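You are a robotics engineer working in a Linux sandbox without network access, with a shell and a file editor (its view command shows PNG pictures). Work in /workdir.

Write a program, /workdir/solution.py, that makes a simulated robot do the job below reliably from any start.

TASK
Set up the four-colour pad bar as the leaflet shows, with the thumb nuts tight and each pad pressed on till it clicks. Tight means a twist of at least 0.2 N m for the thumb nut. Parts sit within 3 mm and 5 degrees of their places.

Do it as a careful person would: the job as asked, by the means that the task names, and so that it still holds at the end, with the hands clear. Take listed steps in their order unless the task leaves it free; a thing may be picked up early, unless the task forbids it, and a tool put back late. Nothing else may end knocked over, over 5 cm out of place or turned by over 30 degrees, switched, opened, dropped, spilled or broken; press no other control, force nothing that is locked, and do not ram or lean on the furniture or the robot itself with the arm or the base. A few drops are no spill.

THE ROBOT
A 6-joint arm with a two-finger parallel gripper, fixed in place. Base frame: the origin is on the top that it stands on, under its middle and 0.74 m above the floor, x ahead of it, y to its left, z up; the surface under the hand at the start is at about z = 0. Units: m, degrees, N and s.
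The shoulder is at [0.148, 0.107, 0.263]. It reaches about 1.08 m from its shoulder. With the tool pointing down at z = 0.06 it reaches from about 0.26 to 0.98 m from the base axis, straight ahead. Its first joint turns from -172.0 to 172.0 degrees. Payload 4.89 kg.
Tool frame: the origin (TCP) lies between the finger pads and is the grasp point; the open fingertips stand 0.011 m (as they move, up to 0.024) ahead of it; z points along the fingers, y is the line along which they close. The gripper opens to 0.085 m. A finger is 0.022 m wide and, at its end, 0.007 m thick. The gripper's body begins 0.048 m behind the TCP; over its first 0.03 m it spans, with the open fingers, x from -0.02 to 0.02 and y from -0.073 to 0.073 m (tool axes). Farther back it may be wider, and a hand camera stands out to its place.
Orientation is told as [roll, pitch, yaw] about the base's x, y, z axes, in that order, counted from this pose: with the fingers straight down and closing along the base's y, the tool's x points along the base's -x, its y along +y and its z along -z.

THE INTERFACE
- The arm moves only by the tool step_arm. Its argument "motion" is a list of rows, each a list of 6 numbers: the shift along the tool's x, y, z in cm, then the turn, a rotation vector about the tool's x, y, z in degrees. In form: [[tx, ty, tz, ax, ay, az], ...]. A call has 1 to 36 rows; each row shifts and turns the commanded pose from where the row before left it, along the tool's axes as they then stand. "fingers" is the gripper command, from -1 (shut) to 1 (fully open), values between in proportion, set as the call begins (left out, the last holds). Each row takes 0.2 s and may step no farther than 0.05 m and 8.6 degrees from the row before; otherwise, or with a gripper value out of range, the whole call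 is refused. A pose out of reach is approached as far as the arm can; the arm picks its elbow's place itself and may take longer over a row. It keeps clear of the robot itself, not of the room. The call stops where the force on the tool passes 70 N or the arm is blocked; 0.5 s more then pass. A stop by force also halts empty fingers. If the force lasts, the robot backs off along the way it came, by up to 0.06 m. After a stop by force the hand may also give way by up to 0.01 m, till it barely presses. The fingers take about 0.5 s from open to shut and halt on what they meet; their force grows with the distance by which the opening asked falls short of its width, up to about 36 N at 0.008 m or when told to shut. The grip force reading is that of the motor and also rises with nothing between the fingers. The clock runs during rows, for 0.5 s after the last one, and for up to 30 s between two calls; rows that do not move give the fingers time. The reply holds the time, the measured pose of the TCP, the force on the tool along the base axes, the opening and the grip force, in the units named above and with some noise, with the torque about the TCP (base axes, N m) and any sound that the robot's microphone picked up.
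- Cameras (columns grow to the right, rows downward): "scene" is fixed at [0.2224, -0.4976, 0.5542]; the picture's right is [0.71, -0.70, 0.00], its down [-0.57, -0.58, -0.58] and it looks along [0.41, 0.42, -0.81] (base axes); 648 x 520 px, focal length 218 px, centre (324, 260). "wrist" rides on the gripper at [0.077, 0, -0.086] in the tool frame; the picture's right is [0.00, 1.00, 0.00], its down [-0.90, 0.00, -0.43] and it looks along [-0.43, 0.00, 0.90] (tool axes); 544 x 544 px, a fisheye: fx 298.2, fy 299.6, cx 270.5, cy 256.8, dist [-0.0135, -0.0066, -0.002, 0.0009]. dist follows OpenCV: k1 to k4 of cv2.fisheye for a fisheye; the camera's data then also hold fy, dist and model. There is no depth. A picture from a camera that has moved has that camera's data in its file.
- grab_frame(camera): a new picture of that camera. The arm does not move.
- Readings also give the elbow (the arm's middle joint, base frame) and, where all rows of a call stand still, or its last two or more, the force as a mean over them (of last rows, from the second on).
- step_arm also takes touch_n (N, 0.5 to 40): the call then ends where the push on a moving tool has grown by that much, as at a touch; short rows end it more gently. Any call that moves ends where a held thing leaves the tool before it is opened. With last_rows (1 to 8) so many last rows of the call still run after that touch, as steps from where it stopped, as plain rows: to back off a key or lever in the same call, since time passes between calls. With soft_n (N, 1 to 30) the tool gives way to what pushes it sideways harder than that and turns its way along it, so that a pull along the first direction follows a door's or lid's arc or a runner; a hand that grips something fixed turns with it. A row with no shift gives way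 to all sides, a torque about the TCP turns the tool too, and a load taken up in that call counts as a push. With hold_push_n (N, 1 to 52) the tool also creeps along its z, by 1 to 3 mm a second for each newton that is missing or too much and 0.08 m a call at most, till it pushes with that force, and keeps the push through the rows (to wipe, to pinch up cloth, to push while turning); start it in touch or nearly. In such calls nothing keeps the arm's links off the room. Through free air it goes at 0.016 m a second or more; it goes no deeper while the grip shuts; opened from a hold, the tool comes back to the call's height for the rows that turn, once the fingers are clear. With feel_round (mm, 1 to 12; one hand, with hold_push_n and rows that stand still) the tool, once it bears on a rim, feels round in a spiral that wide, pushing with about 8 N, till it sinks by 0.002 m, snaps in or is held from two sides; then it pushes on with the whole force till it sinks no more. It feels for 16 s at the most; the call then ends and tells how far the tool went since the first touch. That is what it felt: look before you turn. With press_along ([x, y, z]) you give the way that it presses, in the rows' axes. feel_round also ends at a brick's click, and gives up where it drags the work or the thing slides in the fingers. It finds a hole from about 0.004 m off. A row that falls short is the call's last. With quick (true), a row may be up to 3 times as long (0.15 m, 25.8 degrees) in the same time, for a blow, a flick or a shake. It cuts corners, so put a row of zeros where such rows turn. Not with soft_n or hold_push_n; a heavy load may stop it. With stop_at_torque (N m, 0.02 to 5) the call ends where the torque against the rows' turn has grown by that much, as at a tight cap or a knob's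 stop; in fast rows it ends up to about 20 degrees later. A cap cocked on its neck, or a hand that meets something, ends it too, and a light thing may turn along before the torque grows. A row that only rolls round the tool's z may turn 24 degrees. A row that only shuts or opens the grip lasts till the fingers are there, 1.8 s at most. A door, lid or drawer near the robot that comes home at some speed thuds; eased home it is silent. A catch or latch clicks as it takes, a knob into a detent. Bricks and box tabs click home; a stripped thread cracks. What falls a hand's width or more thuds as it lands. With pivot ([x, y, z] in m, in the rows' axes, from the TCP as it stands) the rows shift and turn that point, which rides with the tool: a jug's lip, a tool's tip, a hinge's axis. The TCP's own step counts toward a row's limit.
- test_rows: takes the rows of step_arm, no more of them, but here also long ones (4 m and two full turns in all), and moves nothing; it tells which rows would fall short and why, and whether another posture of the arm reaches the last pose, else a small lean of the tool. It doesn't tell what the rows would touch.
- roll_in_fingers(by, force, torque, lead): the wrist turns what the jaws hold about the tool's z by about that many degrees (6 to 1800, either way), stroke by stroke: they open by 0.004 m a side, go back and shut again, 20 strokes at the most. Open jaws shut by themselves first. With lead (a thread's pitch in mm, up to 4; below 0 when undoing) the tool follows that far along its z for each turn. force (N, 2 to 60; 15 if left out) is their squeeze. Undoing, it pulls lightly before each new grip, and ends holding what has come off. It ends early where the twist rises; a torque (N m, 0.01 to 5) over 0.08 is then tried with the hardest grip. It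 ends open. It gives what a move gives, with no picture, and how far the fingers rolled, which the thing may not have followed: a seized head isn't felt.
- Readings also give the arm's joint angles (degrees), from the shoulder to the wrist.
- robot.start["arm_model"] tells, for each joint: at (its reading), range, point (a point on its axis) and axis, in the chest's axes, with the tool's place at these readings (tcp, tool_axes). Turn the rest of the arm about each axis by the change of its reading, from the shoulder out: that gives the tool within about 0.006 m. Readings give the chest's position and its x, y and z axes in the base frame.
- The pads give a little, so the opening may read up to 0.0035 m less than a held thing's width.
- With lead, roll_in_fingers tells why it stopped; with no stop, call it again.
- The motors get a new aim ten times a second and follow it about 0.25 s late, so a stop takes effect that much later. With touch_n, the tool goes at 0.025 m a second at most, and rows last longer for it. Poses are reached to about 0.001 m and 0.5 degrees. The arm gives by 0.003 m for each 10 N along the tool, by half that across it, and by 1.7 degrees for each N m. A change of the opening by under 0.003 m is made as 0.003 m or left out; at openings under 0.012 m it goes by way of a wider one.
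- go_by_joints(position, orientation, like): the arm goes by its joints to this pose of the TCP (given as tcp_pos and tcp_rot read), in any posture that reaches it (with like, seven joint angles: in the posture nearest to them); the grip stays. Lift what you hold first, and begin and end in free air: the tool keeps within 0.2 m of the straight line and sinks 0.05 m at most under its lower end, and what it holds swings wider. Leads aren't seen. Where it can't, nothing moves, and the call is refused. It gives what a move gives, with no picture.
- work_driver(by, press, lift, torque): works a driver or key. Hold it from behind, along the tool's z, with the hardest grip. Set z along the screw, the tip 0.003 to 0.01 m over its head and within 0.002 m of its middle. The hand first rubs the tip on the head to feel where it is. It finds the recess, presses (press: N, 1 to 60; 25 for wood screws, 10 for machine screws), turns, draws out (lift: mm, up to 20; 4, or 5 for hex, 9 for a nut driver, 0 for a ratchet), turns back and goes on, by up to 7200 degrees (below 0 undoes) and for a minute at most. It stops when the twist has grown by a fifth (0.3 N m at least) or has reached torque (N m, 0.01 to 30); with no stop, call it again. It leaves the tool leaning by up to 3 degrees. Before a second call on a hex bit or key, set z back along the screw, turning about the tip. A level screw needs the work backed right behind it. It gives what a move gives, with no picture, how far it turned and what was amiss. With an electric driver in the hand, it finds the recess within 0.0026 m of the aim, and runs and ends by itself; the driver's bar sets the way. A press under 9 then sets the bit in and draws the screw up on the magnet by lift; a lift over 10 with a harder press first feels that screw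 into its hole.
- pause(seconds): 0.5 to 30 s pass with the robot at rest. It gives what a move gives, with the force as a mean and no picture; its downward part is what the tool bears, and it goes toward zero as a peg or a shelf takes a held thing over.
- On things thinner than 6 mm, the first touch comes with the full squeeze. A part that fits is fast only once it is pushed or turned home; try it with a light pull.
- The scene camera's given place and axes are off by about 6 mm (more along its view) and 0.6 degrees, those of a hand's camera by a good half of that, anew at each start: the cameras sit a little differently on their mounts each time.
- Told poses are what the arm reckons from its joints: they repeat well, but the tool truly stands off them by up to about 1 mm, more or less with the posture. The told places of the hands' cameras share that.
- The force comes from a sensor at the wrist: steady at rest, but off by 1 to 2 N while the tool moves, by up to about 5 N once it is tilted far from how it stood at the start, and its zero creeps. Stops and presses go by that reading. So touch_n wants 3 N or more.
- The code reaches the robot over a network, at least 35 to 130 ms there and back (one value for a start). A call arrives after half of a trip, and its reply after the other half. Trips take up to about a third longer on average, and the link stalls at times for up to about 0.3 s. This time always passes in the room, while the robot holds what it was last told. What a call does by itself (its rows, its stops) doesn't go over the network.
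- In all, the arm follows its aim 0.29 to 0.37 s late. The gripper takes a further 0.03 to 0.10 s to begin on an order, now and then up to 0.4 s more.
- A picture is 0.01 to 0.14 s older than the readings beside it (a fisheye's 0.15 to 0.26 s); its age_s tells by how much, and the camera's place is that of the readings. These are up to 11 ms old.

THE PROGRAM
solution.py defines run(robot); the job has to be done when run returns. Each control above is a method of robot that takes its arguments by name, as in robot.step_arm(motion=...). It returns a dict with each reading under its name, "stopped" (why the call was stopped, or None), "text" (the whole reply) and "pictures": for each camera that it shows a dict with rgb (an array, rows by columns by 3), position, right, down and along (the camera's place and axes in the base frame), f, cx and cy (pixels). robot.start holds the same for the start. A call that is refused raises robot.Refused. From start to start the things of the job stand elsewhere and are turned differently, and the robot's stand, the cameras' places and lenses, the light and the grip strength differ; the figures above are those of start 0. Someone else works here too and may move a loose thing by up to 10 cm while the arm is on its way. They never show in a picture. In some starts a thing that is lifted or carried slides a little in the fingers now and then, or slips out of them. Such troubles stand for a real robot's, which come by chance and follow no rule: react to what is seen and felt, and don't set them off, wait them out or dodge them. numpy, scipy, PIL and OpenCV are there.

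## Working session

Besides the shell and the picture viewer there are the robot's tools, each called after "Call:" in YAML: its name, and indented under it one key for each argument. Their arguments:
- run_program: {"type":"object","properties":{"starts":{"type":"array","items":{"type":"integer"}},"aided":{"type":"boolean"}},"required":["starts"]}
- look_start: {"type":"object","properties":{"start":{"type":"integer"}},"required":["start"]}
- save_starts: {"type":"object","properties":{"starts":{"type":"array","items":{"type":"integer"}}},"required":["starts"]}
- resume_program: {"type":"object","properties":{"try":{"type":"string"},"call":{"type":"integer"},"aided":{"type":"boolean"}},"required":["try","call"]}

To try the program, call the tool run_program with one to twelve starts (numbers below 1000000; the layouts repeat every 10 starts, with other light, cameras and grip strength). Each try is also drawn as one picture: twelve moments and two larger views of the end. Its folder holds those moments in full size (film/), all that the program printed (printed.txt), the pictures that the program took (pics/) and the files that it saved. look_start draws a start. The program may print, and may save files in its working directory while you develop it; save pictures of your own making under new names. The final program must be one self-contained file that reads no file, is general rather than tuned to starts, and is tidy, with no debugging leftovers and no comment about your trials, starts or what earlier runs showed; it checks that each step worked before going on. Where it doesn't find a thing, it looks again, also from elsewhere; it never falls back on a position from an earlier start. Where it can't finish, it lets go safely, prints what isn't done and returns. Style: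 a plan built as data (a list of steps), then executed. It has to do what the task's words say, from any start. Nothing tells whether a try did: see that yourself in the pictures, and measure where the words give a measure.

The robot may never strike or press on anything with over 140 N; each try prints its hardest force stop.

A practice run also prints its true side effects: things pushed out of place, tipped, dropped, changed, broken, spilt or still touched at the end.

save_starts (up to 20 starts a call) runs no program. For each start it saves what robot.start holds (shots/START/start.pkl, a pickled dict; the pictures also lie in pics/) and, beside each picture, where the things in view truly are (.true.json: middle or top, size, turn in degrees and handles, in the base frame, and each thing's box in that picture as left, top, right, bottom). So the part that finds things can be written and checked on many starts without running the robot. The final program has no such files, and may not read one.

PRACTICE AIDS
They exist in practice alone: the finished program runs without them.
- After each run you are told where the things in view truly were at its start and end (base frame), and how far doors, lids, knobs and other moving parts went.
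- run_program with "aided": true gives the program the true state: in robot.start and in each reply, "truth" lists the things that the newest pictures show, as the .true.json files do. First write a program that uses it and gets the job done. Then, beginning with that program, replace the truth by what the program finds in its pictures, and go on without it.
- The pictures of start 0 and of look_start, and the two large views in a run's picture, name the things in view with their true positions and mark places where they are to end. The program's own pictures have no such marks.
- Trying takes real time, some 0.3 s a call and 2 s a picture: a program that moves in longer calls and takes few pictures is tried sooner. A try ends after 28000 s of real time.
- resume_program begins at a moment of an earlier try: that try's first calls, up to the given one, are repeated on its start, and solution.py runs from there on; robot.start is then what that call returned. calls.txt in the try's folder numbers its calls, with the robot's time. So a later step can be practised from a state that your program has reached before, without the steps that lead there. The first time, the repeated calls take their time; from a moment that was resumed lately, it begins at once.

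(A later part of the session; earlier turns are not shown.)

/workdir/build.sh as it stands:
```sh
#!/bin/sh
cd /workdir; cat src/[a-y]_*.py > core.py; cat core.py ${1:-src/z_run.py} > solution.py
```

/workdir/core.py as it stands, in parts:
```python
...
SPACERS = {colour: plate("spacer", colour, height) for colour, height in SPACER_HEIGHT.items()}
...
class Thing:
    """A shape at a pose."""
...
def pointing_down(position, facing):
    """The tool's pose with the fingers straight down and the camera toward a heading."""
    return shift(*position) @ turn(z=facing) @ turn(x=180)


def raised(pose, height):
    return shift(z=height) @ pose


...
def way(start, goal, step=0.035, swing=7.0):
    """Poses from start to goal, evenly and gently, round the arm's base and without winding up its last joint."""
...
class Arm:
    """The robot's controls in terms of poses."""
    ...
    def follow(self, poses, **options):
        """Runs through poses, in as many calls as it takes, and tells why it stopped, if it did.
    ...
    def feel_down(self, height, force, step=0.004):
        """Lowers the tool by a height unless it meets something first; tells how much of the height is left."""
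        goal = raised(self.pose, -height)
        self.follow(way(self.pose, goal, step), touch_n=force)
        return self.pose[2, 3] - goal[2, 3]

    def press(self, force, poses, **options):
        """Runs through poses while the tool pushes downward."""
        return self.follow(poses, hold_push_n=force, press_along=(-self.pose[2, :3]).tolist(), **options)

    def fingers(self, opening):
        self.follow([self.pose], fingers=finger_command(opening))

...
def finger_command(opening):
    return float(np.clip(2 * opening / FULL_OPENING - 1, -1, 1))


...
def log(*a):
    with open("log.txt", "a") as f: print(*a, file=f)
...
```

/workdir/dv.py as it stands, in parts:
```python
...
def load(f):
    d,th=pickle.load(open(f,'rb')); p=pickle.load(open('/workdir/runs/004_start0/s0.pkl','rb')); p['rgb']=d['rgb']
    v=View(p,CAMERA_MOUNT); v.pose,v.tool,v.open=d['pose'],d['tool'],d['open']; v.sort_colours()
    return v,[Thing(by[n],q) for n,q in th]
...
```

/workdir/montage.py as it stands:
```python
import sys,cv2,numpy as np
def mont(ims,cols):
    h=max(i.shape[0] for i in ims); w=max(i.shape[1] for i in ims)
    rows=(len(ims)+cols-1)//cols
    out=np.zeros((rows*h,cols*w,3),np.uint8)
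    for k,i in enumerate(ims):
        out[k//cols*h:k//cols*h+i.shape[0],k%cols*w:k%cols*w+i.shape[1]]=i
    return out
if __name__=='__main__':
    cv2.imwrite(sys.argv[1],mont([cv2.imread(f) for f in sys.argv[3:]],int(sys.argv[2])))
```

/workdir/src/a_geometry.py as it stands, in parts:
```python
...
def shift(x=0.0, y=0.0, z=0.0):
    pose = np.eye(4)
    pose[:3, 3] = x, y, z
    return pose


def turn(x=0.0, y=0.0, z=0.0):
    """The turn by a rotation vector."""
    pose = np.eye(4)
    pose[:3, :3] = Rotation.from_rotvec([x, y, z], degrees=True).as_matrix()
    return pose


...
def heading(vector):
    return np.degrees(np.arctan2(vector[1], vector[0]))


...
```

```bash
cd /workdir && cat src/c_view.py src/d_fit.py
```

```text
# ---------------------------------------------------------------- pictures

CAMERA_MOUNT = shift(0.077, 0, -0.086) @ turn(y=-25.52) @ turn(z=90)  # as told, in the tool frame
LENS_RADIUS = 315  # pixels; the fisheye is dark farther out


def tip_reach(gap):
    """How far the fingertips stand ahead of the TCP."""
    return np.interp(gap, (0, 0.026, 0.042, 0.05, 0.06, 0.085), (0.0242, 0.024, 0.0225, 0.0213, 0.019, 0.0112))


def hand_solids(gap):
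    """The fingers, their links and the palm as convex solids in the tool frame."""
    tip, inner = tip_reach(gap), gap / 2

    def section(half, near, far, z):
        return [[x, y, z] for x in (-half, half) for y in (near, far)]

    finger = (section(0.011, inner, inner + 0.007, tip) + section(0.011, inner, inner + 0.012, tip - 0.006)
              + section(0.011, inner, inner + 0.014, tip - 0.02))
    root = finger[8:] + section(0.014, inner, inner + 0.017, tip - 0.038)
    link = root[4:] + section(0.014, inner, inner + 0.032, tip - 0.048) + section(0.02, 0.01, 0.069, -0.075)
    solids = [np.array(solid) * [1, side, 1] for solid in (finger, root, link) for side in (-1, 1)]
    return solids + [box(0.075, 0.085, -0.085, -0.064)]


def tint(rgb):
    """Red against green and green against blue, which shade leaves alone, and the brightness."""
    logs = np.log(rgb + 6.0)
    return np.stack([logs[..., 0] - logs[..., 1], logs[..., 1] - logs[..., 2], logs[..., 1]], -1)


def sample(image, pixels):
    pixels = pixels.astype(np.float32)
    flat = pixels.reshape(len(pixels), -1, 2)
    values = cv2.remap(image, flat[..., 0], flat[..., 1], cv2.INTER_LINEAR)
    return values.reshape(pixels.shape[:-1] + image.shape[2:])


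class View:
    """A picture, sorted into colours, with the camera that took it."""

    def __init__(self, picture, mount=None, gap=0.085):
        self.rgb = picture["rgb"].astype(np.float32)
        self.focal = np.array([picture["f"], picture.get("fy", picture["f"])])
        self.centre = np.array([picture["cx"], picture["cy"]])
        self.dist = picture.get("dist")
        axes = np.array([picture["right"], picture["down"], picture["along"]]).T
        self.pose = shift(*picture["position"])
        self.pose[:3, :3] = Rotation.from_matrix(axes).as_matrix()
        self.open = np.full(self.rgb.shape[:2], mount is None, np.uint8)
        if mount is not None:
            self.tool = self.pose @ inv(CAMERA_MOUNT)
            self.pose = self.tool @ mount
            cv2.circle(self.open, tuple(int(c) for c in self.centre), LENS_RADIUS, 1, -1)
            for solid in hand_solids(gap):
                self.open &= 1 - self.mask(apply(self.tool, solid), 3)
        self.sort_colours()

    def sort_colours(self):
        tints = tint(cv2.GaussianBlur(self.rgb, (0, 0), 0.9))
        some = tints[::3, ::3][self.open[::3, ::3] > 0]
        beige = some[(some[:, 1] > 0.1) & (some[:, 1] < 0.35) & (some[:, 0] > -0.02) & (some[:, 0] < 0.16) & (some[:, 2] > 4.2)]
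        table = np.median(beige, 0) if len(beige) > 100 else np.array([0.07, 0.2, 5.0])
        red, warm, light = np.moveaxis(tints - table, -1, 0)
        self.light = light.astype(np.float32)
        yellow = (red > -0.16) & (red < 0.3) & (warm > 0.14)
        self.colours = {name: mask.astype(np.float32) for name, mask in {
            "table": (abs(red) < 0.06) & (warm > -0.09) & (warm < 0.12) & (light > -1.3),
            "steel": (red > -0.2) & (red < 0.03) & (warm > -0.38) & (warm < -0.09) & (light > -1.2),
            "green": (red < -0.16) & (warm > 0.08),
            "red": (red > 0.17) & (warm < 0.15),
            "blue": (red < -0.14) & (warm < -0.34),
            "yellow": yellow,
            "brass": yellow | (tints[..., 2] > np.log(250)) & (red < 0.01) & (light > 0.05),  # it glares white
        }.items()}

    @property
    def eye(self):
        return self.pose[:3, 3]

    def project(self, points, pose=None):
        pose = self.pose if pose is None else pose
        local = (np.asarray(points) - pose[:3, 3]) @ pose[:3, :3]
        if self.dist is None:
            return self.centre + self.focal * local[..., :2] / np.maximum(local[..., 2:], 1e-3)
        off_axis = norm(local[..., :2], axis=-1, keepdims=True) + 1e-12
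        angle = np.minimum(np.arctan2(off_axis, local[..., 2:]), 1.5)
        bent = angle * np.polyval([*self.dist[::-1], 1], angle ** 2)
        return self.centre + self.focal * local[..., :2] * bent / off_axis

    def silhouette(self, solid):
        """The corners of a convex solid's outline, anticlockwise as seen."""
        rays = solid - self.eye
        along = rays.mean(0)
        across = np.cross(along, [0.31, 0.95, 0.02])
        flat = rays @ np.array([across, np.cross(across, along) / norm(along)]).T / np.maximum(rays @ along, 1e-6)[:, None]
        return solid[cv2.convexHull((1000 * flat).astype(np.float32), returnPoints=False)[:, 0]]

    def mask(self, solid, grow=0):
        """The pixels that a convex solid covers."""
        outline = np.round(8 * self.project(along_loop(self.silhouette(solid), 0.008)[0])).astype(np.int32)
        mask = cv2.fillPoly(np.zeros(self.rgb.shape[:2], np.uint8), [outline], 1, shift=3)
        if grow:
            cv2.polylines(mask, [outline], True, int(grow > 0), 2 * abs(grow), shift=3)
        return mask

    def without(self, things):
        """The pixels that neither the hand nor these things cover."""
        free = self.open.copy()
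        for thing in things:
            for solid in thing.shape.solids:
                free &= 1 - self.mask(apply(thing.pose, solid), 1)
        return free


def along_loop(corners, spacing):
    """Points along a closed polygon and its direction at each."""
    sides = np.roll(corners, -1, 0) - corners
    lengths = norm(sides, axis=1) + 1e-12
    ends = np.cumsum(lengths)
    count = int(np.clip(ends[-1] / spacing, 16, 240))
    at = (np.arange(count) + 0.5) * ends[-1] / count
    side = np.searchsorted(ends, at)
    ways = sides[side] / lengths[side, None]
    return corners[side] + ways * (at - ends[side] + lengths[side])[:, None], ways


# ---------------------------------------------------------------- fitting a shape to pictures

ON_TABLE = (0.01, 0.01, 0, 0, 0, 10)  # how free a pose is along and about x, y and z
Edges = namedtuple("Edges", "points normals pixels weights")
FAR_REACH = 8  # pixels; beyond it only an edge between two colours can be told from others


def model_edges(view, thing):
    """Points on the edges that a camera sees of a thing, in its frame: (points, directions, inner colour, weight)."""
    shape, to_own = thing.shape, inv(thing.pose)
    eye = apply(to_own, view.eye)
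    spacing = max(3 * norm(eye) / view.focal[0], 0.0008)
    groups = []
    for solid, colour in shape.outlines:
        corners = apply(to_own, view.silhouette(apply(thing.pose, solid)))
        points, ways = along_loop(corners, spacing / 2 if colour == "upright" else spacing)
        keep = np.ones(len(points), bool)
        if colour == "upright":
            keep = points[:, 2] < solid[:, 2].max() - 0.004
        elif shape.kind == "holder":  # its sides mirror the table
            keep = points[:, 2] > shape.height - 1e-5
        groups.append((points[keep], ways[keep], colour, 0.5 if colour == "metal" else 1.0))
    for rim in shape.rims:
        points, ways = along_loop(rim, spacing)
        side_shows = np.sum(np.cross(ways, UP) * (eye - points), 1) > 0
        if eye[2] > rim[0, 2]:
            groups.append((points[side_shows], ways[side_shows], None, 0.5))
            if not shape.outlines:
                groups.append((points[~side_shows], ways[~side_shows], None, 1.0))
    groups += [(*along_loop(hole, spacing / 2), None, 1.0) for hole in shape.holes if eye[2] > hole[0, 2]]
    return [group for group in groups if len(group[0])]


def hidden(eye, points, things):
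    """Which points some things hide from the eye."""
    result = np.zeros(len(points), bool)
    for thing in things:
        own_eye, own_points = (apply(inv(thing.pose), p) for p in (eye, points))
        for planes in thing.shape.planes:
            start = own_points @ planes[:, :3].T + planes[:, 3] + 0.0002
            rate = (own_eye - own_points) @ planes[:, :3].T + 1e-12
            crossing = -start / rate
            enters = np.where(rate < 0, crossing, 0).max(1)
            result |= np.maximum(enters, 0) < np.where(rate > 0, crossing, 1).min(1)
    return result


def match_edges(view, thing, reach, others):
    """Looks across each model edge that is in sight, up to reach pixels either way, for the edge in the picture."""
    found = [(np.zeros((0, 3)), np.zeros((0, 2)), np.zeros((0, 2)), np.zeros(0))]
    offsets = np.arange(-2 * reach - 4, 2 * reach + 5) / 2
    for points, ways, colour, weight in model_edges(view, thing):
        if reach > FAR_REACH and colour not in view.colours:
            continue
        pixels = view.project(apply(thing.pose, points))
        tangents = view.project(apply(thing.pose, points + 1e-4 * ways)) - pixels
        tangents /= norm(tangents, axis=1, keepdims=True) + 1e-12
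        normals = tangents[:, ::-1] * [-1, 1]
        lines = pixels[:, None] + normals[:, None] * offsets[:, None]
        profile = sum(sample(view.rgb, lines + tangents[:, None] * step) for step in (-1, 0, 1)) / 3
        slope = norm(profile[:, 6:-2] - profile[:, 2:-6], axis=2) / 2
        score = slope * np.exp(-0.5 * (offsets[4:-4] / reach) ** 2)
        if colour in view.colours:
            inside = sample(view.colours[colour], lines)
            on_steel = (colour == "steel" and reach < FAR_REACH) & (inside.min(1, keepdims=True) > 0.5)
            score *= 0.1 + 0.5 * on_steel + np.clip(inside[:, :-8] - inside[:, 8:], 0, 1)
        elif colour:  # bright steel is full of reflections, so the edge is the one with even ground outside it
            light = sample(view.light, lines)
            score *= np.exp(-4 * abs(light[:, 8:] - np.median(light[:, -4:], axis=1, keepdims=True)))
        peaks = np.pad((slope[:, 1:-1] >= slope[:, :-2]) & (slope[:, 1:-1] > slope[:, 2:]), ((0, 0), (1, 1)))
        best = np.clip(np.argmax(score * peaks, 1), 1, slope.shape[1] - 2)
        rows = np.arange(len(points))
        before, at, after = (slope[rows, best + k] for k in (-1, 0, 1))
        offset = offsets[4 + best] + 0.25 * (before - after) / np.minimum(before - 2 * at + after, -1e-6)
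        strength = np.clip((score * peaks)[rows, best] / 12, 0, 1)
        weights = weight * strength * (strength > 0.15)
        shown = (sample(view.open, lines).min(1) > 0) & ~hidden(view.eye, apply(thing.pose, points), [thing, *others])
        found.append([x[shown] for x in (points, normals, pixels + normals * np.clip(offset, -reach, reach)[:, None], weights)])
    return Edges(*(np.concatenate(column) for column in zip(*found)))


def nudge(pose, change, axes=np.eye(4)):
    """A pose shifted and turned about its own origin, along and about the given axes."""
    frame = placed(axes, pose[:3, 3])
    return frame @ shift(*change[:3]) @ turn(*change[3:]) @ inv(frame) @ pose


def fit_all(views, things, freedom=ON_TABLE, reaches=(6, 3, 2), axes=np.eye(4), others=(), mount_freedom=(0,) * 6):
    """Moves things, and if allowed the camera on its mount, till the models' edges lie on those seen.

    Returns the moved things and for each the share of its edge points that found their edge.
    """
    things = [Thing(thing.shape, thing.pose) for thing in things]
    scale = np.concatenate([*[freedom] * len(things), mount_freedom])
    total = np.zeros(len(scale))

    def levers(points, pull, frame):
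        return np.hstack([pull @ frame[:3, :3], np.radians(np.cross(points - frame[:3, 3], pull)) @ frame[:3, :3]])

    for reach in reaches:
        matches = [(view, k, match_edges(view, thing, reach, others)) for view in views for k, thing in enumerate(things)]
        for _ in range(4):
            normal, gradient, hits = np.eye(len(scale)), -total, [[] for _ in things]
            for view, k, edges in matches:
                points = apply(things[k].pose, edges.points)
                across = np.sum(edges.normals * (view.project(points + 1e-5 * np.eye(4, 3)[:, None]) - edges.pixels), 2)
                miss, pull = across[3], (across[:3] - across[3]).T / 1e-5
                rows = np.zeros((len(miss), len(scale)))
                rows[:, 6 * k:6 * k + 6] = levers(points, pull, placed(axes, things[k].pose[:3, 3]))
                rows[:, -6:] = -levers(points, pull, view.pose)
                rows *= scale
                weighted = rows.T * edges.weights / (1 + (4 * miss / reach) ** 2)
                normal, gradient = normal + weighted @ rows, gradient - weighted @ miss
                hits[k].extend((abs(miss) < 1) & (edges.weights > 0))
            step = np.linalg.solve(normal, gradient)
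            total += step
            *changes, camera = (step * scale).reshape(-1, 6)
            for thing, change in zip(things, changes):
                thing.pose = nudge(thing.pose, change, axes)
            for view in views:
                view.pose = nudge(view.pose, camera, view.pose)
    return things, [np.sum(h) / max(len(h), 12) for h in hits]


def fit(views, thing, reaches=None, **options):
    """Fits one thing; unless told otherwise, it may lie about a centimetre off."""
    widest = 0.011 * views[0].focal[0] / norm(thing.middle - views[0].eye)
    things, support = fit_all(views, [thing], reaches=reaches or [*np.geomspace(widest, 2, 4).round().astype(int), 2], **options)
    return things[0], support[0]
```

```bash
cd /workdir && cat src/e_find.py; cat replay.py w3.py lg.sh mk.py
```

```text
# ---------------------------------------------------------------- finding things in pictures

LYING_LEAN, LYING_AXIS = 97.0, 0.0233  # a pad on its side: its lean and the height of its foot's middle


def grid(middle, half, cell, z=0.0):
    steps = np.arange(-half, half, cell)
    return np.stack([*np.meshgrid(middle[0] + steps, middle[1] + steps), np.full((len(steps),) * 2, z)], -1)


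def stencil(length, width, angle, cell, border):
    """Weights that reward a filled rectangle (a disc, if there is no length) in empty surroundings."""
    half = int((np.hypot(length, width) / 2 + border) / cell) + 2
    x, y = np.meshgrid(*[np.arange(-half, half + 1) * cell] * 2)
    c, s, _ = toward(angle)
    outside = np.maximum(abs(c * x + s * y) - length / 2, abs(c * y - s * x) - width / 2) if length else np.hypot(x, y) - width / 2
    inner, outer = outside < 0, (outside > border / 3) & (outside < border)
    return (inner / inner.sum() - outer / outer.sum()).astype(np.float32)


def best_places(evidence, places, length, width, border, least, most):
    """The poses at which a stencil fits the evidence best."""
    cell = places[0, 1, 0] - places[0, 0, 0]
    if evidence.sum() * cell ** 2 < 0.3 * width * max(length, width):
        return []
    angles = np.arange(0, 180, min(10, 1.5 / length)) if length else [0]
    scores = np.array([cv2.filter2D(evidence, -1, stencil(length, width, a, cell, border)) for a in angles])
    best, poses = scores.max(0), []
    while len(poses) < most and best.max() > least:
        row, column = np.unravel_index(best.argmax(), best.shape)
        poses.append(shift(*places[row, column, :2]) @ turn(z=angles[scores[:, row, column].argmax()]))
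        cv2.circle(best, (int(column), int(row)), int(0.9 * width / cell), 0, -1)
    return poses


def darkness(view, points, around):
    """How much darker the picture is at some points than at others."""
    spots, ground = (sample(view.light, view.project(p)) for p in (points, around))
    return np.median(ground) - spots.mean()


def hole_contrast(view, thing):
    """How dark a thing's holes are against the face around them."""
    values = []
    for hole in thing.shape.holes:
        middle = hole.mean(0)
        inside, around = (apply(thing.pose, middle + k * (hole - middle)) for k in (0.5, 1.9))
        values.append(darkness(view, inside, around))
    return np.mean(values)


def in_sight(view, thing, free):
    """The share of a thing, with a margin around it, that a picture shows."""
    reach = thing.corners - thing.middle
    return sample(free, view.project(thing.corners + 0.005 * reach / norm(reach, axis=1, keepdims=True))).mean()


def coloured_part(view, thing, grow=0):
    """The pixels that should have a thing's own colour."""
    shape = thing.shape
    mask = view.mask(apply(thing.pose, shape.body[4:] if shape.kind == "holder" else shape.body), grow)
    if shape.kind == "pad" and apply(inv(thing.pose), view.eye)[2] < PAD_FOOT:
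        mask &= 1 - view.mask(apply(thing.pose, shape.solids[1]), -grow)
    for hole in shape.holes:
        mask &= 1 - view.mask(apply(thing.pose, hole), -grow)
    return mask


def filled(view, thing):
    """The share of a thing's outline that has its colour."""
    inside = (coloured_part(view, thing, -2) & view.open) > 0
    return view.colours[thing.shape.colour][inside].sum() / max(inside.sum(), 20)


def likeness(view, thing, free):
    """How well a picture bears a thing out, up to 1: its colour should fill its outline and end there."""
    colour = view.colours[thing.shape.colour]
    inside = (coloured_part(view, thing, -1) & free) > 0
    around = (view.mask(thing.corners, 5) > view.mask(thing.corners, 2)) & (free > 0)
    if inside.sum() < 20 or around.sum() < 20:
        return 0.0
    return colour[inside].mean() - colour[around].mean()


def find_bar(view):
    """The bar as a single picture shows it, or None."""
    places = grid(view.eye + view.pose[:3, 2] * 0.4 * view.eye[2], 0.7, 0.004, 0.012)
    evidence = 0.5 + 0.5 * (view.colours["steel"] - view.colours["table"]) * view.open
    for pose in best_places(sample(evidence, view.project(places)), places, 0.37, 0.109, 0.03, 0.45, 3):
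        bar, _ = fit([view], Thing(BAR, pose), reaches=(8, 4, 2))
        if in_sight(view, bar, view.open) > 0.6 and likeness(view, bar, view.open) > 0.55:
            return bar
    return None


def facing_front(views, bar):
    """The bar, turned and shifted so that its studs lie on the dark marks of their feet, and how dark those are."""
    feet = [(station_frame(colour), x) for colour in COLOURS for x in (STUD_X, PIN_X)]
    poses = np.array([bar.pose @ turn(z=end) @ shift(x, y) for end in (0, 180)
                      for x in np.arange(-0.03, 0.03, 0.002) for y in np.arange(-0.01, 0.01, 0.002)])
    marks = np.zeros(len(poses))
    for sign, radius in ((-1, 0.002), (1, 0.010)):
        points = np.vstack([apply(frame, ring(radius, 0.003, x, n=8)) for frame, x in feet])
        marks += sign * np.mean([sample(view.light, view.project(apply_each(poses, points))).mean(1) for view in views], 0)
    return Thing(BAR, poses[marks.argmax()]), marks.max()


def find_leaflet(views, bar):
    """The leaflet on its stand behind the bar, or None."""
    foot = np.stack(np.meshgrid(np.linspace(-0.2, 0.2, 9), 0, (0.012, 0.03)), -1).reshape(-1, 3)
    sides = np.stack(np.meshgrid((-1, 1), 0, np.linspace(0.02, 0.2, 6)), -1).reshape(-1, 3)
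    paper = apply(turn(x=-28), np.vstack([foot, sides * [0.2, 1, 1]]))
    beside = np.vstack([apply(turn(x=90), foot), apply(turn(x=-28), sides * [0.225, 1, 1])])
    turns = [turn(z=angle) for angle in range(-21, 22, 3)]
    poses = np.array([bar.pose @ shift(x, y) @ turned for x in np.arange(-0.3, 0.3, 0.015)
                      for y in np.arange(0.09, 0.3, 0.012) for turned in turns])
    score = np.zeros(len(poses))
    for sign, points in ((1, paper), (-1, beside)):
        places = apply_each(poses, points)
        score += sign * np.mean([sample(view.colours["steel"] * view.open, view.project(places)).mean(1) for view in views], 0)
    return Thing(LEAFLET, poses[score.argmax()]) if score.max() > 0.2 else None


def lying(shape, middle, direction):
    """The pose of a pad that lies on its side with its tip in a direction."""
    pose = turn(z=direction) @ turn(y=LYING_LEAN)
    foot = middle - pose[:3, 2] * (shape.height + PAD_FOOT) * 0.45
    return placed(pose, [foot[0], foot[1], LYING_AXIS])


def right_way_round(views, plate_part):
    """A plate turned so that its holes lie on those that the pictures show."""
    def merit(angle):
        end, support = fit(views, Thing(plate_part.shape, plate_part.pose @ turn(z=angle)), reaches=(2,))
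        return support + 0.2 * np.mean([hole_contrast(view, end) for view in views]) - 0.03 * bool(angle)

    return Thing(plate_part.shape, plate_part.pose @ turn(z=max((0, 180), key=merit)))


def settle(view, shape, pose, free):
    """The best fit of a shape near a rough pose: which end of a plate has the holes, how a pad lies."""
    thing, support = fit([view], Thing(shape, pose))
    if shape.is_plate:
        return fit([view], right_way_round([view], thing), reaches=(3, 2))[0]
    if shape.kind == "pad":
        if support > 0.75 and likeness(view, thing, free) > 0.97:
            return thing
        tries = [Thing(shape, lying(shape, pose[:3, 3], angle)) for angle in range(0, 360, 20)]
        tries.sort(key=lambda t: -likeness(view, t, free))
        fits = [fit([view], t, freedom=(0.01, 0.01, 0, 0, 0, 30)) for t in tries[:3]]
        return max([(thing, support + 0.05)] + fits, key=lambda pair: likeness(view, pair[0], free) + 0.5 * pair[1])[0]
    return thing


def sightings(view, shape, known):
    """Whatever in a picture might be a loose part of this shape, other than the known things."""
    free = view.without(known)
    middle = view.eye + view.pose[:3, 2] * 0.4 * view.eye[2]
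    places = grid(middle, min(0.4, 1.2 * view.eye[2]), 0.003 if shape.is_plate else 0.002,
                  shape.height * (0.55 if shape.kind == "pad" else 1))
    evidence = sample(view.colours[shape.colour] * free, view.project(places))
    size = (PLATE_LENGTH if shape.is_plate else 0, 0.04 if shape.kind == "pad" else shape.width)
    for pose in best_places(evidence, places, *size, 0.012, 0.45, 7 if shape in (HOLDER, NUT) else 3):
        part = settle(view, shape, pose, free)
        holed = not shape.holes or hole_contrast(view, part) > 0.1
        if holed and in_sight(view, part, view.open) > 0.85 and likeness(view, part, free) > 0.8:
            yield part


def find_parts(views, wanted, known):
    """Loose parts that the pictures agree on, other than the known things; wanted tells how many of each shape."""
    parts = []
    for shape, count in wanted.items():
        for view in views:
            if sum(part.shape is shape for part in parts) >= count:
                break
            for part in sightings(view, shape, known + parts):
                witnesses = [other for other in views if in_sight(other, part, other.open) > 0.85]
                part, _ = fit(witnesses, part, reaches=(4, 2))
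                part = right_way_round(witnesses, part) if shape.is_plate else part
                alone = all(other.distance([part.middle]) > 0.004 for other in known + parts)
                if alone and np.median([likeness(other, part, other.open) for other in witnesses]) > 0.75:
                    parts.append(part)
    return parts
from core import *
import core, json, glob, time
from PIL import Image
def picture(f):
    d=json.load(open(f)); d['rgb']=np.array(Image.open(f[:-4]+'png').convert('RGB')); return d
class Fake:
    def __init__(s,run):
        fs=[f for f in sorted(glob.glob(f'runs/{run}/pics/*_wrist.json')) if 'true' not in f]
        s.fs=fs[1:]; w=picture(fs[0]); s.pose=View(w,CAMERA_MOUNT).tool; s.gap=.085
        s.start=s.reply(); s.start['pictures']=dict(wrist=w,scene=picture(f'runs/{run}/pics/000_scene.json'))
    def reply(s):
        return dict(t=0,tcp_pos=s.pose[:3,3],tcp_rot=Rotation.from_matrix((s.pose@turn(y=180))[:3,:3]).as_euler('xyz',degrees=True),finger_gap=s.gap,wrist_force=[0,0,0],text='',stopped=None)
    def step_arm(s,motion,**k):
        for r in motion: s.pose=s.pose@shift(*np.array(r[:3])/100)@turn(*r[3:])
        return s.reply()
    def grab_frame(s,camera): return dict(pictures=dict(wrist=picture(s.fs.pop(0))))
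    def test_rows(s,motion): return ''
def surveyed(run):
    a=Arm(Fake(run)); b=Bench(a); b.survey(); return b
def draw(b,extra=()):
    im=cv2.cvtColor(np.clip(b.table*2500+(b.table>0)*60,0,255).astype(np.uint8),cv2.COLOR_GRAY2BGR); im=cv2.resize(im,None,fx=2,fy=2)
    for t in b.things()+list(extra): cv2.polylines(im,[cv2.convexHull((b.cells(t.corners)*2).round().astype(np.int32))],True,(0,0,255),1)
    return im[::-1].copy()
if __name__=='__main__':
    import sys; from montage import mont
    cv2.imwrite('v/a.png',mont([draw(surveyed(r)) for r in sys.argv[1:]],3))
by={s.name:s for s in [*KIT,BAR,STUDS,LEAFLET,PEDESTAL]}
def state(run,k,arm=None):
    d=pickle.load(open(f'runs/{run}/state_{k}.pkl','rb')); b=Bench(arm or Arm(Fake(run))); T=lambda t:Thing(by[t[0]],t[1])
    b.mount,b.stations,b.table=d['mount'],d['stations'],d['table'].astype(np.float32); b.fixtures=[T(t) for t in d['fixtures'] if t[0] in by]; b.bar=[t for t in b.fixtures if t.shape is BAR][0]
    b.places=grid(d['places']+[.8,.8,0],.8,TABLE_CELL); b.loose=[T(t) for t in d['loose']]; b.fitted={(by[k[0]],k[1]):T(t) for k,t in d['fitted'].items()}
    return b
from replay import *
core.log=print
import time
b=state('015_start3',1); b.arm.pose=pointing_down([0.27,-0.334,0.12],0); b.arm.gap=0.058
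calls=[0]
def can_go(*goals):
    calls[0]+=1
    return all(heading(posture(p).side)-90>-109 and posture(p).radius>(0.36 if p[2,3]<0.08 and p[0,3]<0.03 else 0.27) for p in way_through(b.arm.pose,goals))
b.arm.can_go=can_go
h=Handler(b.arm,b); part=b.parts(SPACERS['red'])[0]
t=time.time(); print(h.choose(part,grips(part,SLANTS,(0,.012,-.012,.024,-.024))),calls,time.time()-t)
t=time.time(); print(np.array(h.drag_ways(part))[:12],time.time()-t)
t=time.time(); p=h.plan_drag(part); print(p and (lean(p[0].tool),p[1]),calls,time.time()-t)
nut=min(b.parts(NUT),key=lambda n:n.middle[0]); t=time.time(); g=h.choose(nut,grips(nut)); print(g,calls,time.time()-t); g=h.choose(nut,grips(nut,SLANTS)); print(g and lean(g.tool),calls,time.time()-t)
#!/bin/sh
# compact log
grep -v "^    t" /workdir/runs/$1/log.txt | grep -v "station\|mount\|bar marks\|\['green" | sed 's/^  \. //' | awk '/^==/{printf "\n%s | ",$0;next}{printf "%s; ",$0}' | cut -c1-${2:-420}; echo
import cv2,sys,glob
from montage import mont
size=int(sys.argv[1]); cols=int(sys.argv[2])
ims=[]
for k in sys.argv[3:]:
    if '_start' in k: run=k; continue
    for f in sorted(glob.glob(f'runs/{run}/k{k}*.jpg')):
        im=cv2.resize(cv2.imread(f),(size,size),interpolation=cv2.INTER_AREA); cv2.putText(im,run[4:]+' '+f.split('/')[-1][:-4],(5,18),0,.6,(255,255,255),2); ims.append(im)
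cv2.imwrite('v/a.png',mont(ims,cols))
```

```bash
cd /workdir && ls runs | tail -8; ls runs/018_start13 | head -30; grep -n "DRAG" -A12 runs/018_start13/log.txt | cut -c1-330 | head -70
```

```text
016_start3
017_start3
018_start0
018_start13
018_start3
018_start5
018_start8
018_start9
calls.txt
film
film.png
k023_gone.jpg
k023_gone.pkl
k025_look.jpg
k025_look.pkl
k032_end.jpg
k032_end.pkl
log.txt
pics
printed.txt
solution.py
state_0.pkl
16:  . DRAG green spacer [ 0.19 -0.15  0.  ] [ 0.1  -0.06  0.  ] tilt 155.0
17-  . look green spacer [-0.02  0.12 -0.  ] 0.992 0.998
18-    t115 [0.1936, -0.1494, 0.0314] F [1.  0.4 3.3] T [0.03, 0.1, -0.04] gap 0.0 0.1 {'touch_n': 4} stopped in row 8: the force on the tool passed its limit at 70 N (the readings are from after the stop); the commanded pose is now the measured one
19-    t116 [0.1969, -0.1516, 0.0314] F [-0.7  0.8  1. ] T [0.01, 0.06, -0.02] gap 0.0 0.0 {'hold_push_n': 8} stopped in row 6: the force on the tool passed its limit at 70 N (the readings are from after the stop); the commanded pose is now the measured one
20-  . agree [-38.24 -99.15  45.91] [0.01 0.02 0.12]
21-  . RELOCATE green spacer [ 0.19 -0.15  0.  ] False tilt 140.0 3.495
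22-    t123 [0.1961, -0.1569, 0.0806] F [ 1.1  0.1 -0.4] T [0.01, 0.14, 0.06] gap 0.0584 0.0 {'fingers': 0.3647058823529412} stopped in row 14: the arm was blocked (arm near the robot's body); the commanded pose is now the measured one
23-  . agree [-0.11  0.5  -0.1 ] [ 0.2  -0.73  2.92]
24-  . SETBACK stopped in row 14: the arm was blocked (arm near the robot's body); the commanded pose is now the measured one
25-  . == green spacer green 122.7
26-  . SETBACK there is no way to grip the green spacer
27-  . == green spacer green 124.4
28-  . SETBACK there is no way to grip the green spacer
```

```bash
cd /workdir && for s in 0 5 3 9 8; do echo == $s; grep -n "DRAG" -A7 runs/018_start$s/log.txt | cut -c1-330 | head -40; done
```

```text
== 0
61:  . DRAG holder [ 0.59 -0.75  0.  ] [-0.03  0.06  0.  ] tilt 165.0
62-  . look holder [-0.25 -0.08 -0.  ] 0.994 0.991
63-    t313 [0.5873, -0.7504, 0.0375] F [-0.5 -0.8  0.4] T [0.1, -0.06, 0.04] gap 0.0 25.1 {'touch_n': 4} TOUCH
64-    t316 [0.5531, -0.6931, 0.0344] F [ 1.66 -3.16  7.51] T [0.02, 0.02, 0.0] gap 0.0 25.5 {'hold_push_n': 8}
65-  . agree [-2.87  1.37  0.37] [-0.38 -0.36  0.33]
66-  . agree [ 2.37 -2.24  4.87] [0.5  0.19 0.05]
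67-  . look holder [ 3.07 -1.53 -0.  ] 0.935 0.996
68-  . gripped [0.11 0.1  0.04] 0.98 0.982 0.042
--
74:  . DRAG holder [ 0.73 -0.79  0.  ] [-0.18  0.1   0.  ] tilt 145.0
75-  . look holder [-0.77 -0.05 -0.  ] 1.0 0.991
76-    t359 [0.7225, -0.7859, 0.0325] F [ 1.2 -1.2  1.1] T [0.06, 0.11, 0.0] gap 0.0 27.5 {'touch_n': 4} TOUCH
77-    t364 [0.5416, -0.6813, 0.0324] F [ 2.77 -1.94  7.22] T [0.09, -0.11, 0.1] gap 0.0 27.4 {'hold_push_n': 8}
78-  . agree [ 0.53 -3.13  2.93] [ 0.23 -0.01 -0.11]
79-  . look holder [ 3.33 -2.36 -0.  ] 1.0 0.99
80-  . gripped [ 0.02  0.03 -0.02] 1.0 0.98 0.042
81-  . in hand [-0.    0.09 -0.1 ] [-0.   -0.19  0.  ] 0.93 1.0 0.042
== 5
16:  . DRAG green spacer [0.1  0.39 0.  ] [-0.01 -0.02  0.  ] tilt 180.0
17-  . look green spacer [-0.16  0.61 -0.  ] 0.996 1.0
18-    t136 [0.0967, 0.3855, 0.033] F [-1.4 -2.6 -1.3] T [0.2, -0.17, -0.02] gap 0.0061 0.1 {'touch_n': 4} stopped in row 8: the force on the tool passed its limit at 70 N (the readings are from after the stop); the commanded pose is now the measured one
19-    t139 [0.0865, 0.3689, 0.0321] F [-0.61 -1.53  9.46] T [0.04, -0.04, 0.0] gap 0.0061 0.1 {'hold_push_n': 8} stopped in row 8: the force on the tool passed its limit at 70 N (the readings are from after the stop); the commanded pose is now the measured one
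20-  . look green spacer [ 0.69 -1.07  0.  ] 1.0 1.0
21-  . gripped [0.47 0.12 0.28] 1.0 1.0 0.042
22-  . in hand [ 0.   -0.   -0.03] [-0.   -0.06  0.  ] 0.984 1.0 0.042
23-    t162 [0.094, 0.4772, 0.0482] F [-0.3 -0.7  0.5] T [0.1, -0.06, -0.01] gap 0.042 40.4 {'touch_n': 4} TOUCH
== 3
18:  . DRAG red spacer [-0.04 -0.26  0.01] [ 0.17 -0.05  0.  ] tilt 135.0
19-  . look red spacer [-0.98 -0.19 -0.  ] 0.986 0.999
20-    t165 [-0.03, -0.2663, 0.0403] F [-2.6 -1.3  0.3] T [0.18, -0.24, -0.23] gap 0.0 30.4 {'touch_n': 4} TOUCH
21-    t170 [0.1425, -0.3126, 0.0403] F [-5.13  0.73  7.44] T [0.16, -0.2, -0.14] gap 0.0 30.8 {'hold_push_n': 8}
22-  . agree [0.4  1.78 2.18] [-0.02  0.12  0.28]
23-  . look red spacer [-3.65  1.69 -0.  ] 0.98 0.988
24-  . gripped [ 0.24  0.17 -0.32] 0.947 0.996 0.042
25-    t189 [0.1297, -0.303, 0.0436] F [-0.36  0.87 -0.62] T [-0.07, -0.04, -0.01] gap 0.03 0.1 {} stopped in row 3: the held thing left the tool; the commanded pose is now the measured one
--
83:  . DRAG holder [ 0.63 -0.78  0.  ] [-0.06  0.1   0.  ] tilt 155.0
84-  . look holder [-0.51 -0.06 -0.  ] 0.977 0.995
85-    t398 [0.6301, -0.777, 0.0339] F [-1.1  0.   1. ] T [-0.04, -0.11, 0.02] gap 0.0 27.9 {'touch_n': 4} TOUCH
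86-    t402 [0.5706, -0.6745, 0.0337] F [ 0.79 -2.53  7.72] T [-0.01, -0.08, -0.04] gap 0.0 28.2 {'hold_push_n': 8}
87-  . agree [-1.25  1.19  0.56] [-0.22 -0.27 -0.14]
88-  . agree [ 0.74 -3.23  3.44] [0.4  0.27 0.13]
89-  . look holder [ 0.98 -1.69 -0.  ] 1.0 0.973
90-  . gripped [0.13 0.09 0.23] 0.924 0.81 0.042
== 9
== 8
41:  . DRAG yellow spacer [ 0.67 -0.74  0.01] [-0.05  0.1   0.  ] tilt 165.0
42-  . look yellow spacer [ 0.34 -0.11 -0.  ] 0.938 1.0
43-    t236 [0.6698, -0.7411, 0.039] F [ 0.5 -0.2  1.5] T [-0.03, 0.04, 0.01] gap 0.0 19.7 {'touch_n': 4} TOUCH
44-    t240 [0.6149, -0.6468, 0.0392] F [ 0.91 -0.93  8.69] T [-0.05, -0.09, 0.01] gap 0.0 19.8 {'hold_push_n': 8}
45-  . agree [ 0.17 -1.51  3.84] [0.3  0.17 0.07]
46-  . look yellow spacer [ 1.25 -2.65 -0.  ] 0.984 1.0
47-  . gripped [0.64 0.16 0.33] 0.888 0.649 0.042
48-  . in hand [ 0.   -0.01  0.18] [ 0.   -0.05 -0.  ] 0.992 0.885 0.042
```

```bash
cd /workdir && for s in 13 5; do cat runs/018_start$s/printed.txt | cut -c1-400 | head -20; done; sed -n 40,75p runs/018_start13/calls.txt | cut -c1-260; grep -l "70 N" runs/*/log.txt; grep -h "70 N" runs/014*/log.txt | cut -c1-250
```

```text
NOT DONE green spacer green
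40 55.5 s test_rows
41 57.4 s step_arm
42 57.4 s grab_frame
43 57.5 s test_rows
44 59.4 s step_arm
45 59.5 s grab_frame
46 59.7 s test_rows
47 67.6 s step_arm
48 69.3 s step_arm
49 70.6 s step_arm
50 70.6 s grab_frame
51 70.8 s test_rows
52 75.3 s step_arm
53 75.3 s grab_frame
54 75.6 s test_rows
55 80.1 s step_arm
56 80.1 s grab_frame
57 80.4 s test_rows
58 84.9 s step_arm
59 84.9 s grab_frame
60 94.0 s test_rows
61 94.1 s test_rows
62 100.2 s step_arm
63 101.5 s step_arm
64 101.6 s grab_frame
65 104.2 s step_arm
66 104.4 s test_rows
67 104.7 s test_rows
68 104.8 s test_rows
69 104.9 s test_rows
70 105.1 s test_rows
71 105.3 s test_rows
72 105.4 s test_rows
73 105.5 s test_rows
74 105.7 s test_rows
75 105.9 s test_rows
runs/015_start0/log.txt
runs/015_start8/log.txt
runs/018_start13/log.txt
runs/018_start5/log.txtgrep: runs/014*/log.txt: No such file or directory
```

```bash
cd /workdir && python mk.py 500 3 018_start13 023 025 032 018_start5 '02*_look' && ls runs/018_start5/*.jpg | head
```

```text
runs/018_start5/k021_look.jpg
runs/018_start5/k024_grip.jpg
runs/018_start5/k030_look.jpg
runs/018_start5/k035_look.jpg
runs/018_start5/k038_grip.jpg
runs/018_start5/k041_hand.jpg
runs/018_start5/k044_set.jpg
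runs/018_start5/k046_look.jpg
runs/018_start5/k049_grip.jpg
runs/018_start5/k053_hand.jpg
```

```bash
cd /workdir && python mk.py 480 3 018_start13 023 025 032 018_start5 021 030 && grep -B3 -A1 -h "70 N" runs/015*/log.txt | cut -c1-250
```

```text
  . left 7.437 of 15.0 off [-0.32 -0.18] [ 0.02 -0.28 -0.07] [-0.5 -0.5  0.1]
    t491 [0.3185, -0.3568, 0.0711] F [-0.39 -0.51 -0.7 ] T [0.08, -0.07, -0.01] gap 0.038 0.0 {} fingers rolled: 990.0 strokes: 7
    t553 [0.3184, -0.3565, 0.0679] F [-0.54 -0.52 -0.27] T [0.04, -0.06, -0.02] gap 0.0367 0.0 {} fingers rolled: 900.0 strokes: 6
    t584 [0.3182, -0.3565, 0.0662] F [ 0.1 -1.1  0.8] T [0.15, -0.01, -0.06] gap 0.0256 35.4 {} stopped: the force on the tool passed its limit at 70 N (the readings are from after the stop); the commanded pose is now the measured one fingers rolled:
  . sank 9.1 the force on the tool passed its limit at 70 N (the readings are from after the stop); the commanded pose is now the measured one
    t586 [0.3181, -0.3557, 0.082] F [-0.5 -0.3  0.9] T [0.1, -0.1, -0.02] gap 0.0 27.8 {} stopped in row 4: the force on the tool passed its limit at 72 N (the readings are from after the stop); the commanded pose is now the measured one
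--
  . left 7.946 of 15.0 off [-0.37  0.25] [ 0.16  0.07 -0.09] [-1.2  1.1  2.1]
    t972 [0.3435, -0.4461, 0.0754] F [-0.63  0.88  0.76] T [-0.11, -0.11, 0.02] gap 0.0372 0.1 {} fingers rolled: 990.0 strokes: 7
    t1035 [0.344, -0.4467, 0.0714] F [-0.71  1.04  0.45] T [-0.14, -0.14, 0.01] gap 0.0372 0.0 {} fingers rolled: 900.0 strokes: 6
    t1065 [0.3439, -0.4465, 0.0697] F [-2.1  1.   0.6] T [-0.15, -0.13, -0.04] gap 0.0255 26.5 {} stopped: the force on the tool passed its limit at 70 N (the readings are from after the stop); the commanded pose is now the measured one fingers rolle
  . sank 9.1 the force on the tool passed its limit at 70 N (the readings are from after the stop); the commanded pose is now the measured one
  . == nut yellow 1067.0
```

View /workdir/v/a.png

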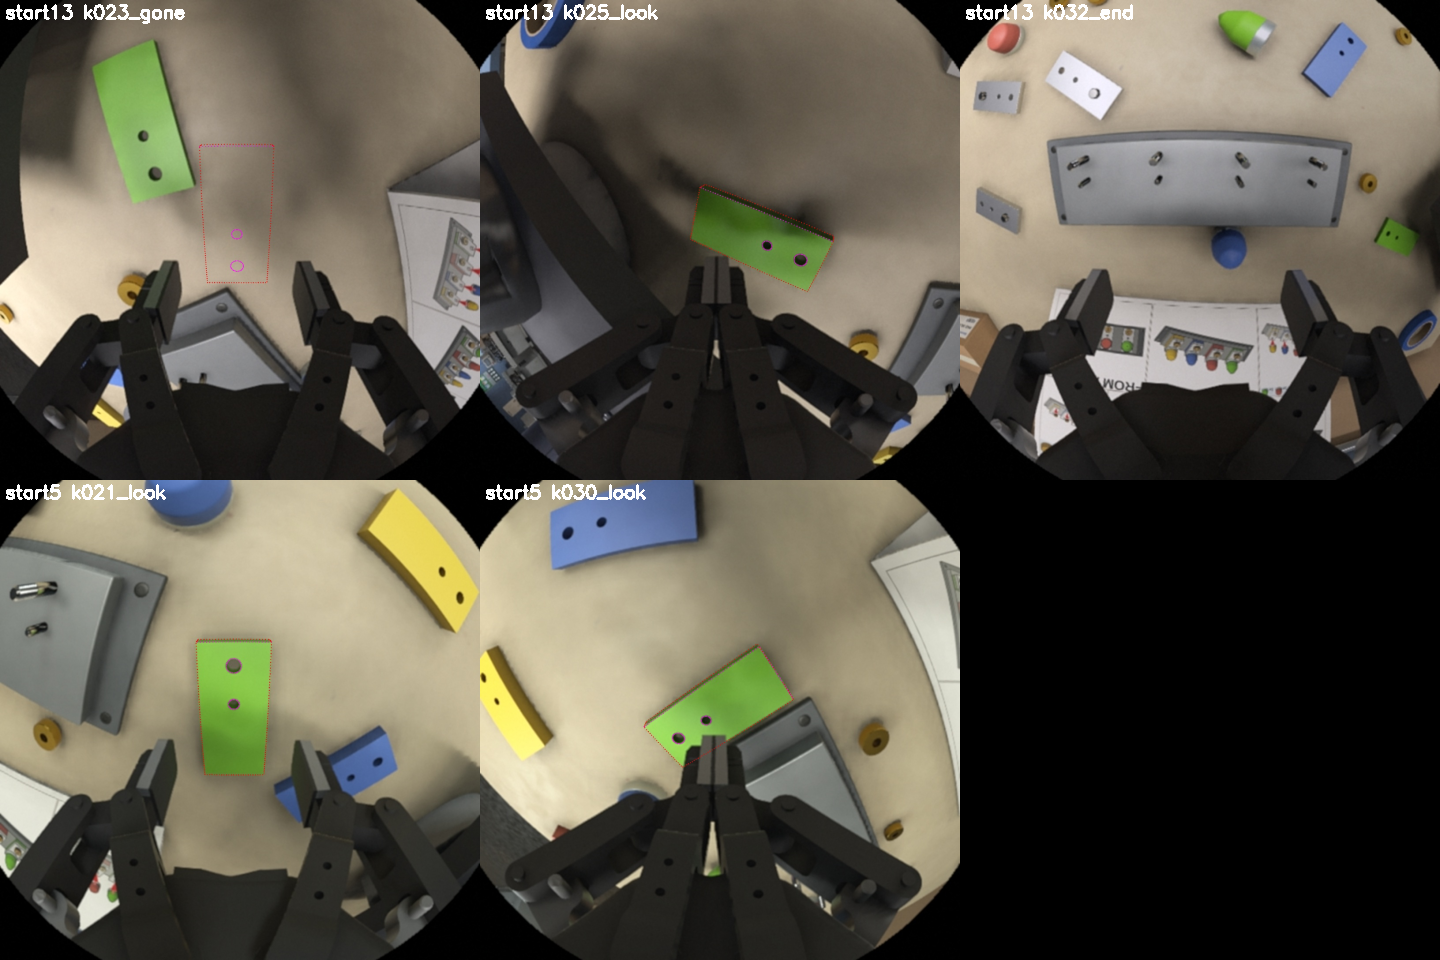

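```bash
cd /workdir && cat x1.py | head -40; cat w2.py; ls runs/018_start0/*.jpg | head -3; grep -n grab_frame runs/018_start0/calls.txt | sed -n 18,24p; python - <<'E'
import pickle,glob,numpy as np
f=sorted(glob.glob('/workdir/runs/018_start0/k*_look.pkl'))[0]
v,t=pickle.load(open(f,'rb')); print(f,t[0][0],np.round(t[0][1],5).tolist(), v['tool'][:3,3])
E
```

```text
def run(robot):
    arm = Arm(robot)
    stage = pointing_down([0.25, -0.42, 0.15], 180)
    arm.go(raised(arm.pose, 0.06), stage)
    def ask(*goals):
        poses = way_through(arm.pose, goals)
        some = poses[::-(len(poses) // 36 + 1)][::-1]
        return robot.test_rows(motion=rows_along(arm.pose, some))["text"]
    for name, top in (("spacer", np.array([-0.04, -0.258, 0.02])), ("nut", np.array([0.006, -0.388, 0.0]))):
        for bearing, tilt in [(0, 0)] + list(product((0, -30, -60, -90, -120), (25, 45, 60))):
            for spin in (0, 90, 180, -90):
                # the wrist leans toward the bearing
                tool = turn(z=bearing) @ turn(y=tilt) @ turn(z=spin) @ turn(x=180)
                tool = placed(tool, top + 0.026 * UP)
                st = posture(tool)
                text = ask(raised(tool, 0.05), tool)
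                log(name, bearing, tilt, spin, "spin", round(st.spin), "r", round(st.radius, 3), "j1", round(heading(st.side) - 90), "|", text.replace("\n", " ")[:400])
from replay import *
import pickle,os
core.log=lambda *a:None
def loadk(f):
    d,things=pickle.load(open(f,'rb'))
    v=View.__new__(View); run=os.path.dirname(f)
    j=json.load(open(run+'/pics/000_wrist.json'))
    v.rgb=d['rgb'].astype(np.float32); v.pose=d['pose']; v.tool=d['tool']; v.open=d['open']; v.focal=np.array([j['f'],j['fy']]); v.centre=np.array([j['cx'],j['cy']]); v.dist=j['dist']; v.sort_colours()
    return v,[Thing(by[n],p) for n,p in things]
if __name__=='__main__':
  for s in (2,5,6,7,8):
    run=f'015_start{s}'; b=state(run,0); fs=sorted(glob.glob(f'runs/{run}/k*_set.pkl')); L=[loadk(f) for f in fs]; done=[]
    print(run)
    for k,(v,(t,)) in enumerate(L):
        def test(t,others):
            p,sup=fit([v],t,(4,3,2,2),others=others)
            d=inv(t.pose)@p.pose
            m=(coloured_part(v,p,-2)&v.open)>0
            return f"{t.shape.name:13s} {d[:2,3]*1000} {heading(d[:,0]):5.1f} sup {sup:.2f} col {v.colours[t.shape.colour][m].mean():.2f}"
        line=test(t,[b.bar]+done); done.append(t)
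        if k+4<len(L): line+='  | absent: '+test(L[k+4][1][0],[b.bar]+done)
        if 8<=k<12: line+='  | '+test(L[k-4][1][0],[b.bar]+[x for x in done if x is not L[k-4][1][0]])
        print(' ',line)
runs/018_start0/k022_look.jpg
runs/018_start0/k025_grip.jpg
runs/018_start0/k028_hand.jpg
56:56 82.3 s grab_frame
59:59 87.1 s grab_frame
63:63 99.4 s grab_frame
67:67 105.2 s grab_frame
72:72 113.2 s grab_frame
77:77 121.0 s grab_frame
81:81 127.5 s grab_frame
/workdir/runs/018_start0/k022_look.pkl green spacer [[-0.66181, -0.74967, 0.0, 0.35935], [0.74967, -0.66181, 0.0, -0.16822], [0.0, 0.0, 1.0, 0.0], [0.0, 0.0, 0.0, 1.0]] [ 0.35914486 -0.16822718  0.06693344]
```

```bash
cd /workdir && sed -n 58,72p runs/018_start0/calls.txt; cat > x1.py <<'E'

def run(robot):
    arm = Arm(robot)
    part = Thing(SPACERS["green"], shift(0.35935, -0.16822) @ turn(z=heading([-0.66181, 0.74967])))
    def last(tag):
        r = arm.reply
        log(tag, r["tcp_pos"], r["wrist_force"], r.get("mean force"), "gap", r["finger_gap"], r["grasp_force"], str(r.get("stopped"))[:70])
    base = pointing_down([0.35935, -0.16822, 0.008 + 0.0242], heading(arm.pose[:, 0]))
    for opening, step, touch, push in ((0, 0.004, 4, 8), (0, 0.0015, 3, 5), (0.014, 0.004, 4, 8), (0.014, 0.0015, 3, 5), (0.024, 0.002, 3, 8), (0.006, 0.002, 3, 8)):
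        for repeat in range(2):
            log("----", opening, step, touch, push)
            arm.follow(way(arm.pose, raised(base, 0.03)), fingers=finger_command(opening))
            arm.fingers(opening)
            arm.follow(way(arm.pose, raised(base, 0.008)))
            last("above")
            arm.feel_down(0.018, touch, step)
            last("felt")
            start = arm.pose
            move = np.array([0.03, -0.02, 0]) * (1 - 2 * repeat)
            arm.press(push, [start] * 3 + way(start, shift(*move) @ start, 0.012))
            last("drawn")
            base = shift(*(arm.pose - start)[:2, 3]) @ base
            arm.follow(way(arm.pose, raised(arm.pose, 0.02)))
E
./build.sh x1.py
```

```text
58 87.1 s step_arm
59 87.1 s grab_frame
60 93.5 s test_rows
61 93.6 s test_rows
62 99.3 s step_arm
63 99.4 s grab_frame
64 101.2 s step_arm
65 103.5 s step_arm
66 105.2 s step_arm
67 105.2 s grab_frame
68 107.0 s step_arm
69 107.2 s test_rows
70 111.9 s step_arm
71 113.2 s step_arm
72 113.2 s grab_frame
```

Call:
resume_program:
  try: "018_start0"
  call: 63

```text
start 0: the program ran to its end; ended at 213 s after 72 calls; force stops 7, the hardest at 70 N; side effects: none; picture: runs/019_start0/film.png
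truly, at the start (base frame, m): spacer block middle [0.359, -0.168, 0.004], turned -139.0 degrees; pad holder middle [0.586, -0.753, 0.009], turned -54.0 degrees; spacer block middle [0.19, -0.323, 0.01], turned -162.0 degrees; pad holder middle [0.698, -0.443, 0.009], turned -148.0 degrees; spacer block middle [0.212, -0.19, 0.006], turned -68.0 degrees; pad holder middle [0.725, -0.794, 0.009], turned 158.0 degrees; spacer block middle [0.292, -0.256, 0.008], turned 138.0 degrees; pad holder middle [0.698, -0.642, 0.009], turned 94.0 degrees; thumb nut middle [0.363, -0.535, 0.007], turned -11.0 degrees; silicone pad middle [0.472, -0.325, 0.02], turned 4.0 degrees; thumb nut middle [0.522, -0.386, 0.007], turned 141.0 degrees; silicone pad middle [0.311, -0.625, 0.022], turned -145.0 degrees; thumb nut middle [0.418, -0.607, 0.007], turned 137.0 degrees; silicone pad middle [0.247, -0.544, 0.026], turned -43.0 degrees; thumb nut middle [0.436, -0.551, 0.007], turned 36.0 degrees; silicone pad middle [0.571, -0.578, 0.024], turned 42.0 degrees
truly, at the end (base frame, m): spacer block middle [0.288, -0.116, 0.004], turned -141.0 degrees; pad holder middle [0.586, -0.753, 0.009], turned -54.0 degrees; spacer block middle [0.19, -0.323, 0.01], turned -162.0 degrees; pad holder middle [0.698, -0.443, 0.009], turned -148.0 degrees; spacer block middle [0.212, -0.19, 0.006], turned -68.0 degrees; pad holder middle [0.725, -0.794, 0.009], turned 158.0 degrees; spacer block middle [0.292, -0.256, 0.008], turned 138.0 degrees; pad holder middle [0.698, -0.642, 0.009], turned 94.0 degrees; thumb nut middle [0.363, -0.535, 0.007], turned -11.0 degrees; silicone pad middle [0.472, -0.325, 0.02], turned 4.0 degrees; thumb nut middle [0.522, -0.386, 0.007], turned 141.0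 degrees; silicone pad middle [0.311, -0.625, 0.022], turned -145.0 degrees; thumb nut middle [0.418, -0.607, 0.007], turned 137.0 degrees; silicone pad middle [0.247, -0.544, 0.026], turned -43.0 degrees; thumb nut middle [0.436, -0.551, 0.007], turned 36.0 degrees; silicone pad middle [0.571, -0.578, 0.024], turned 42.0 degrees
```

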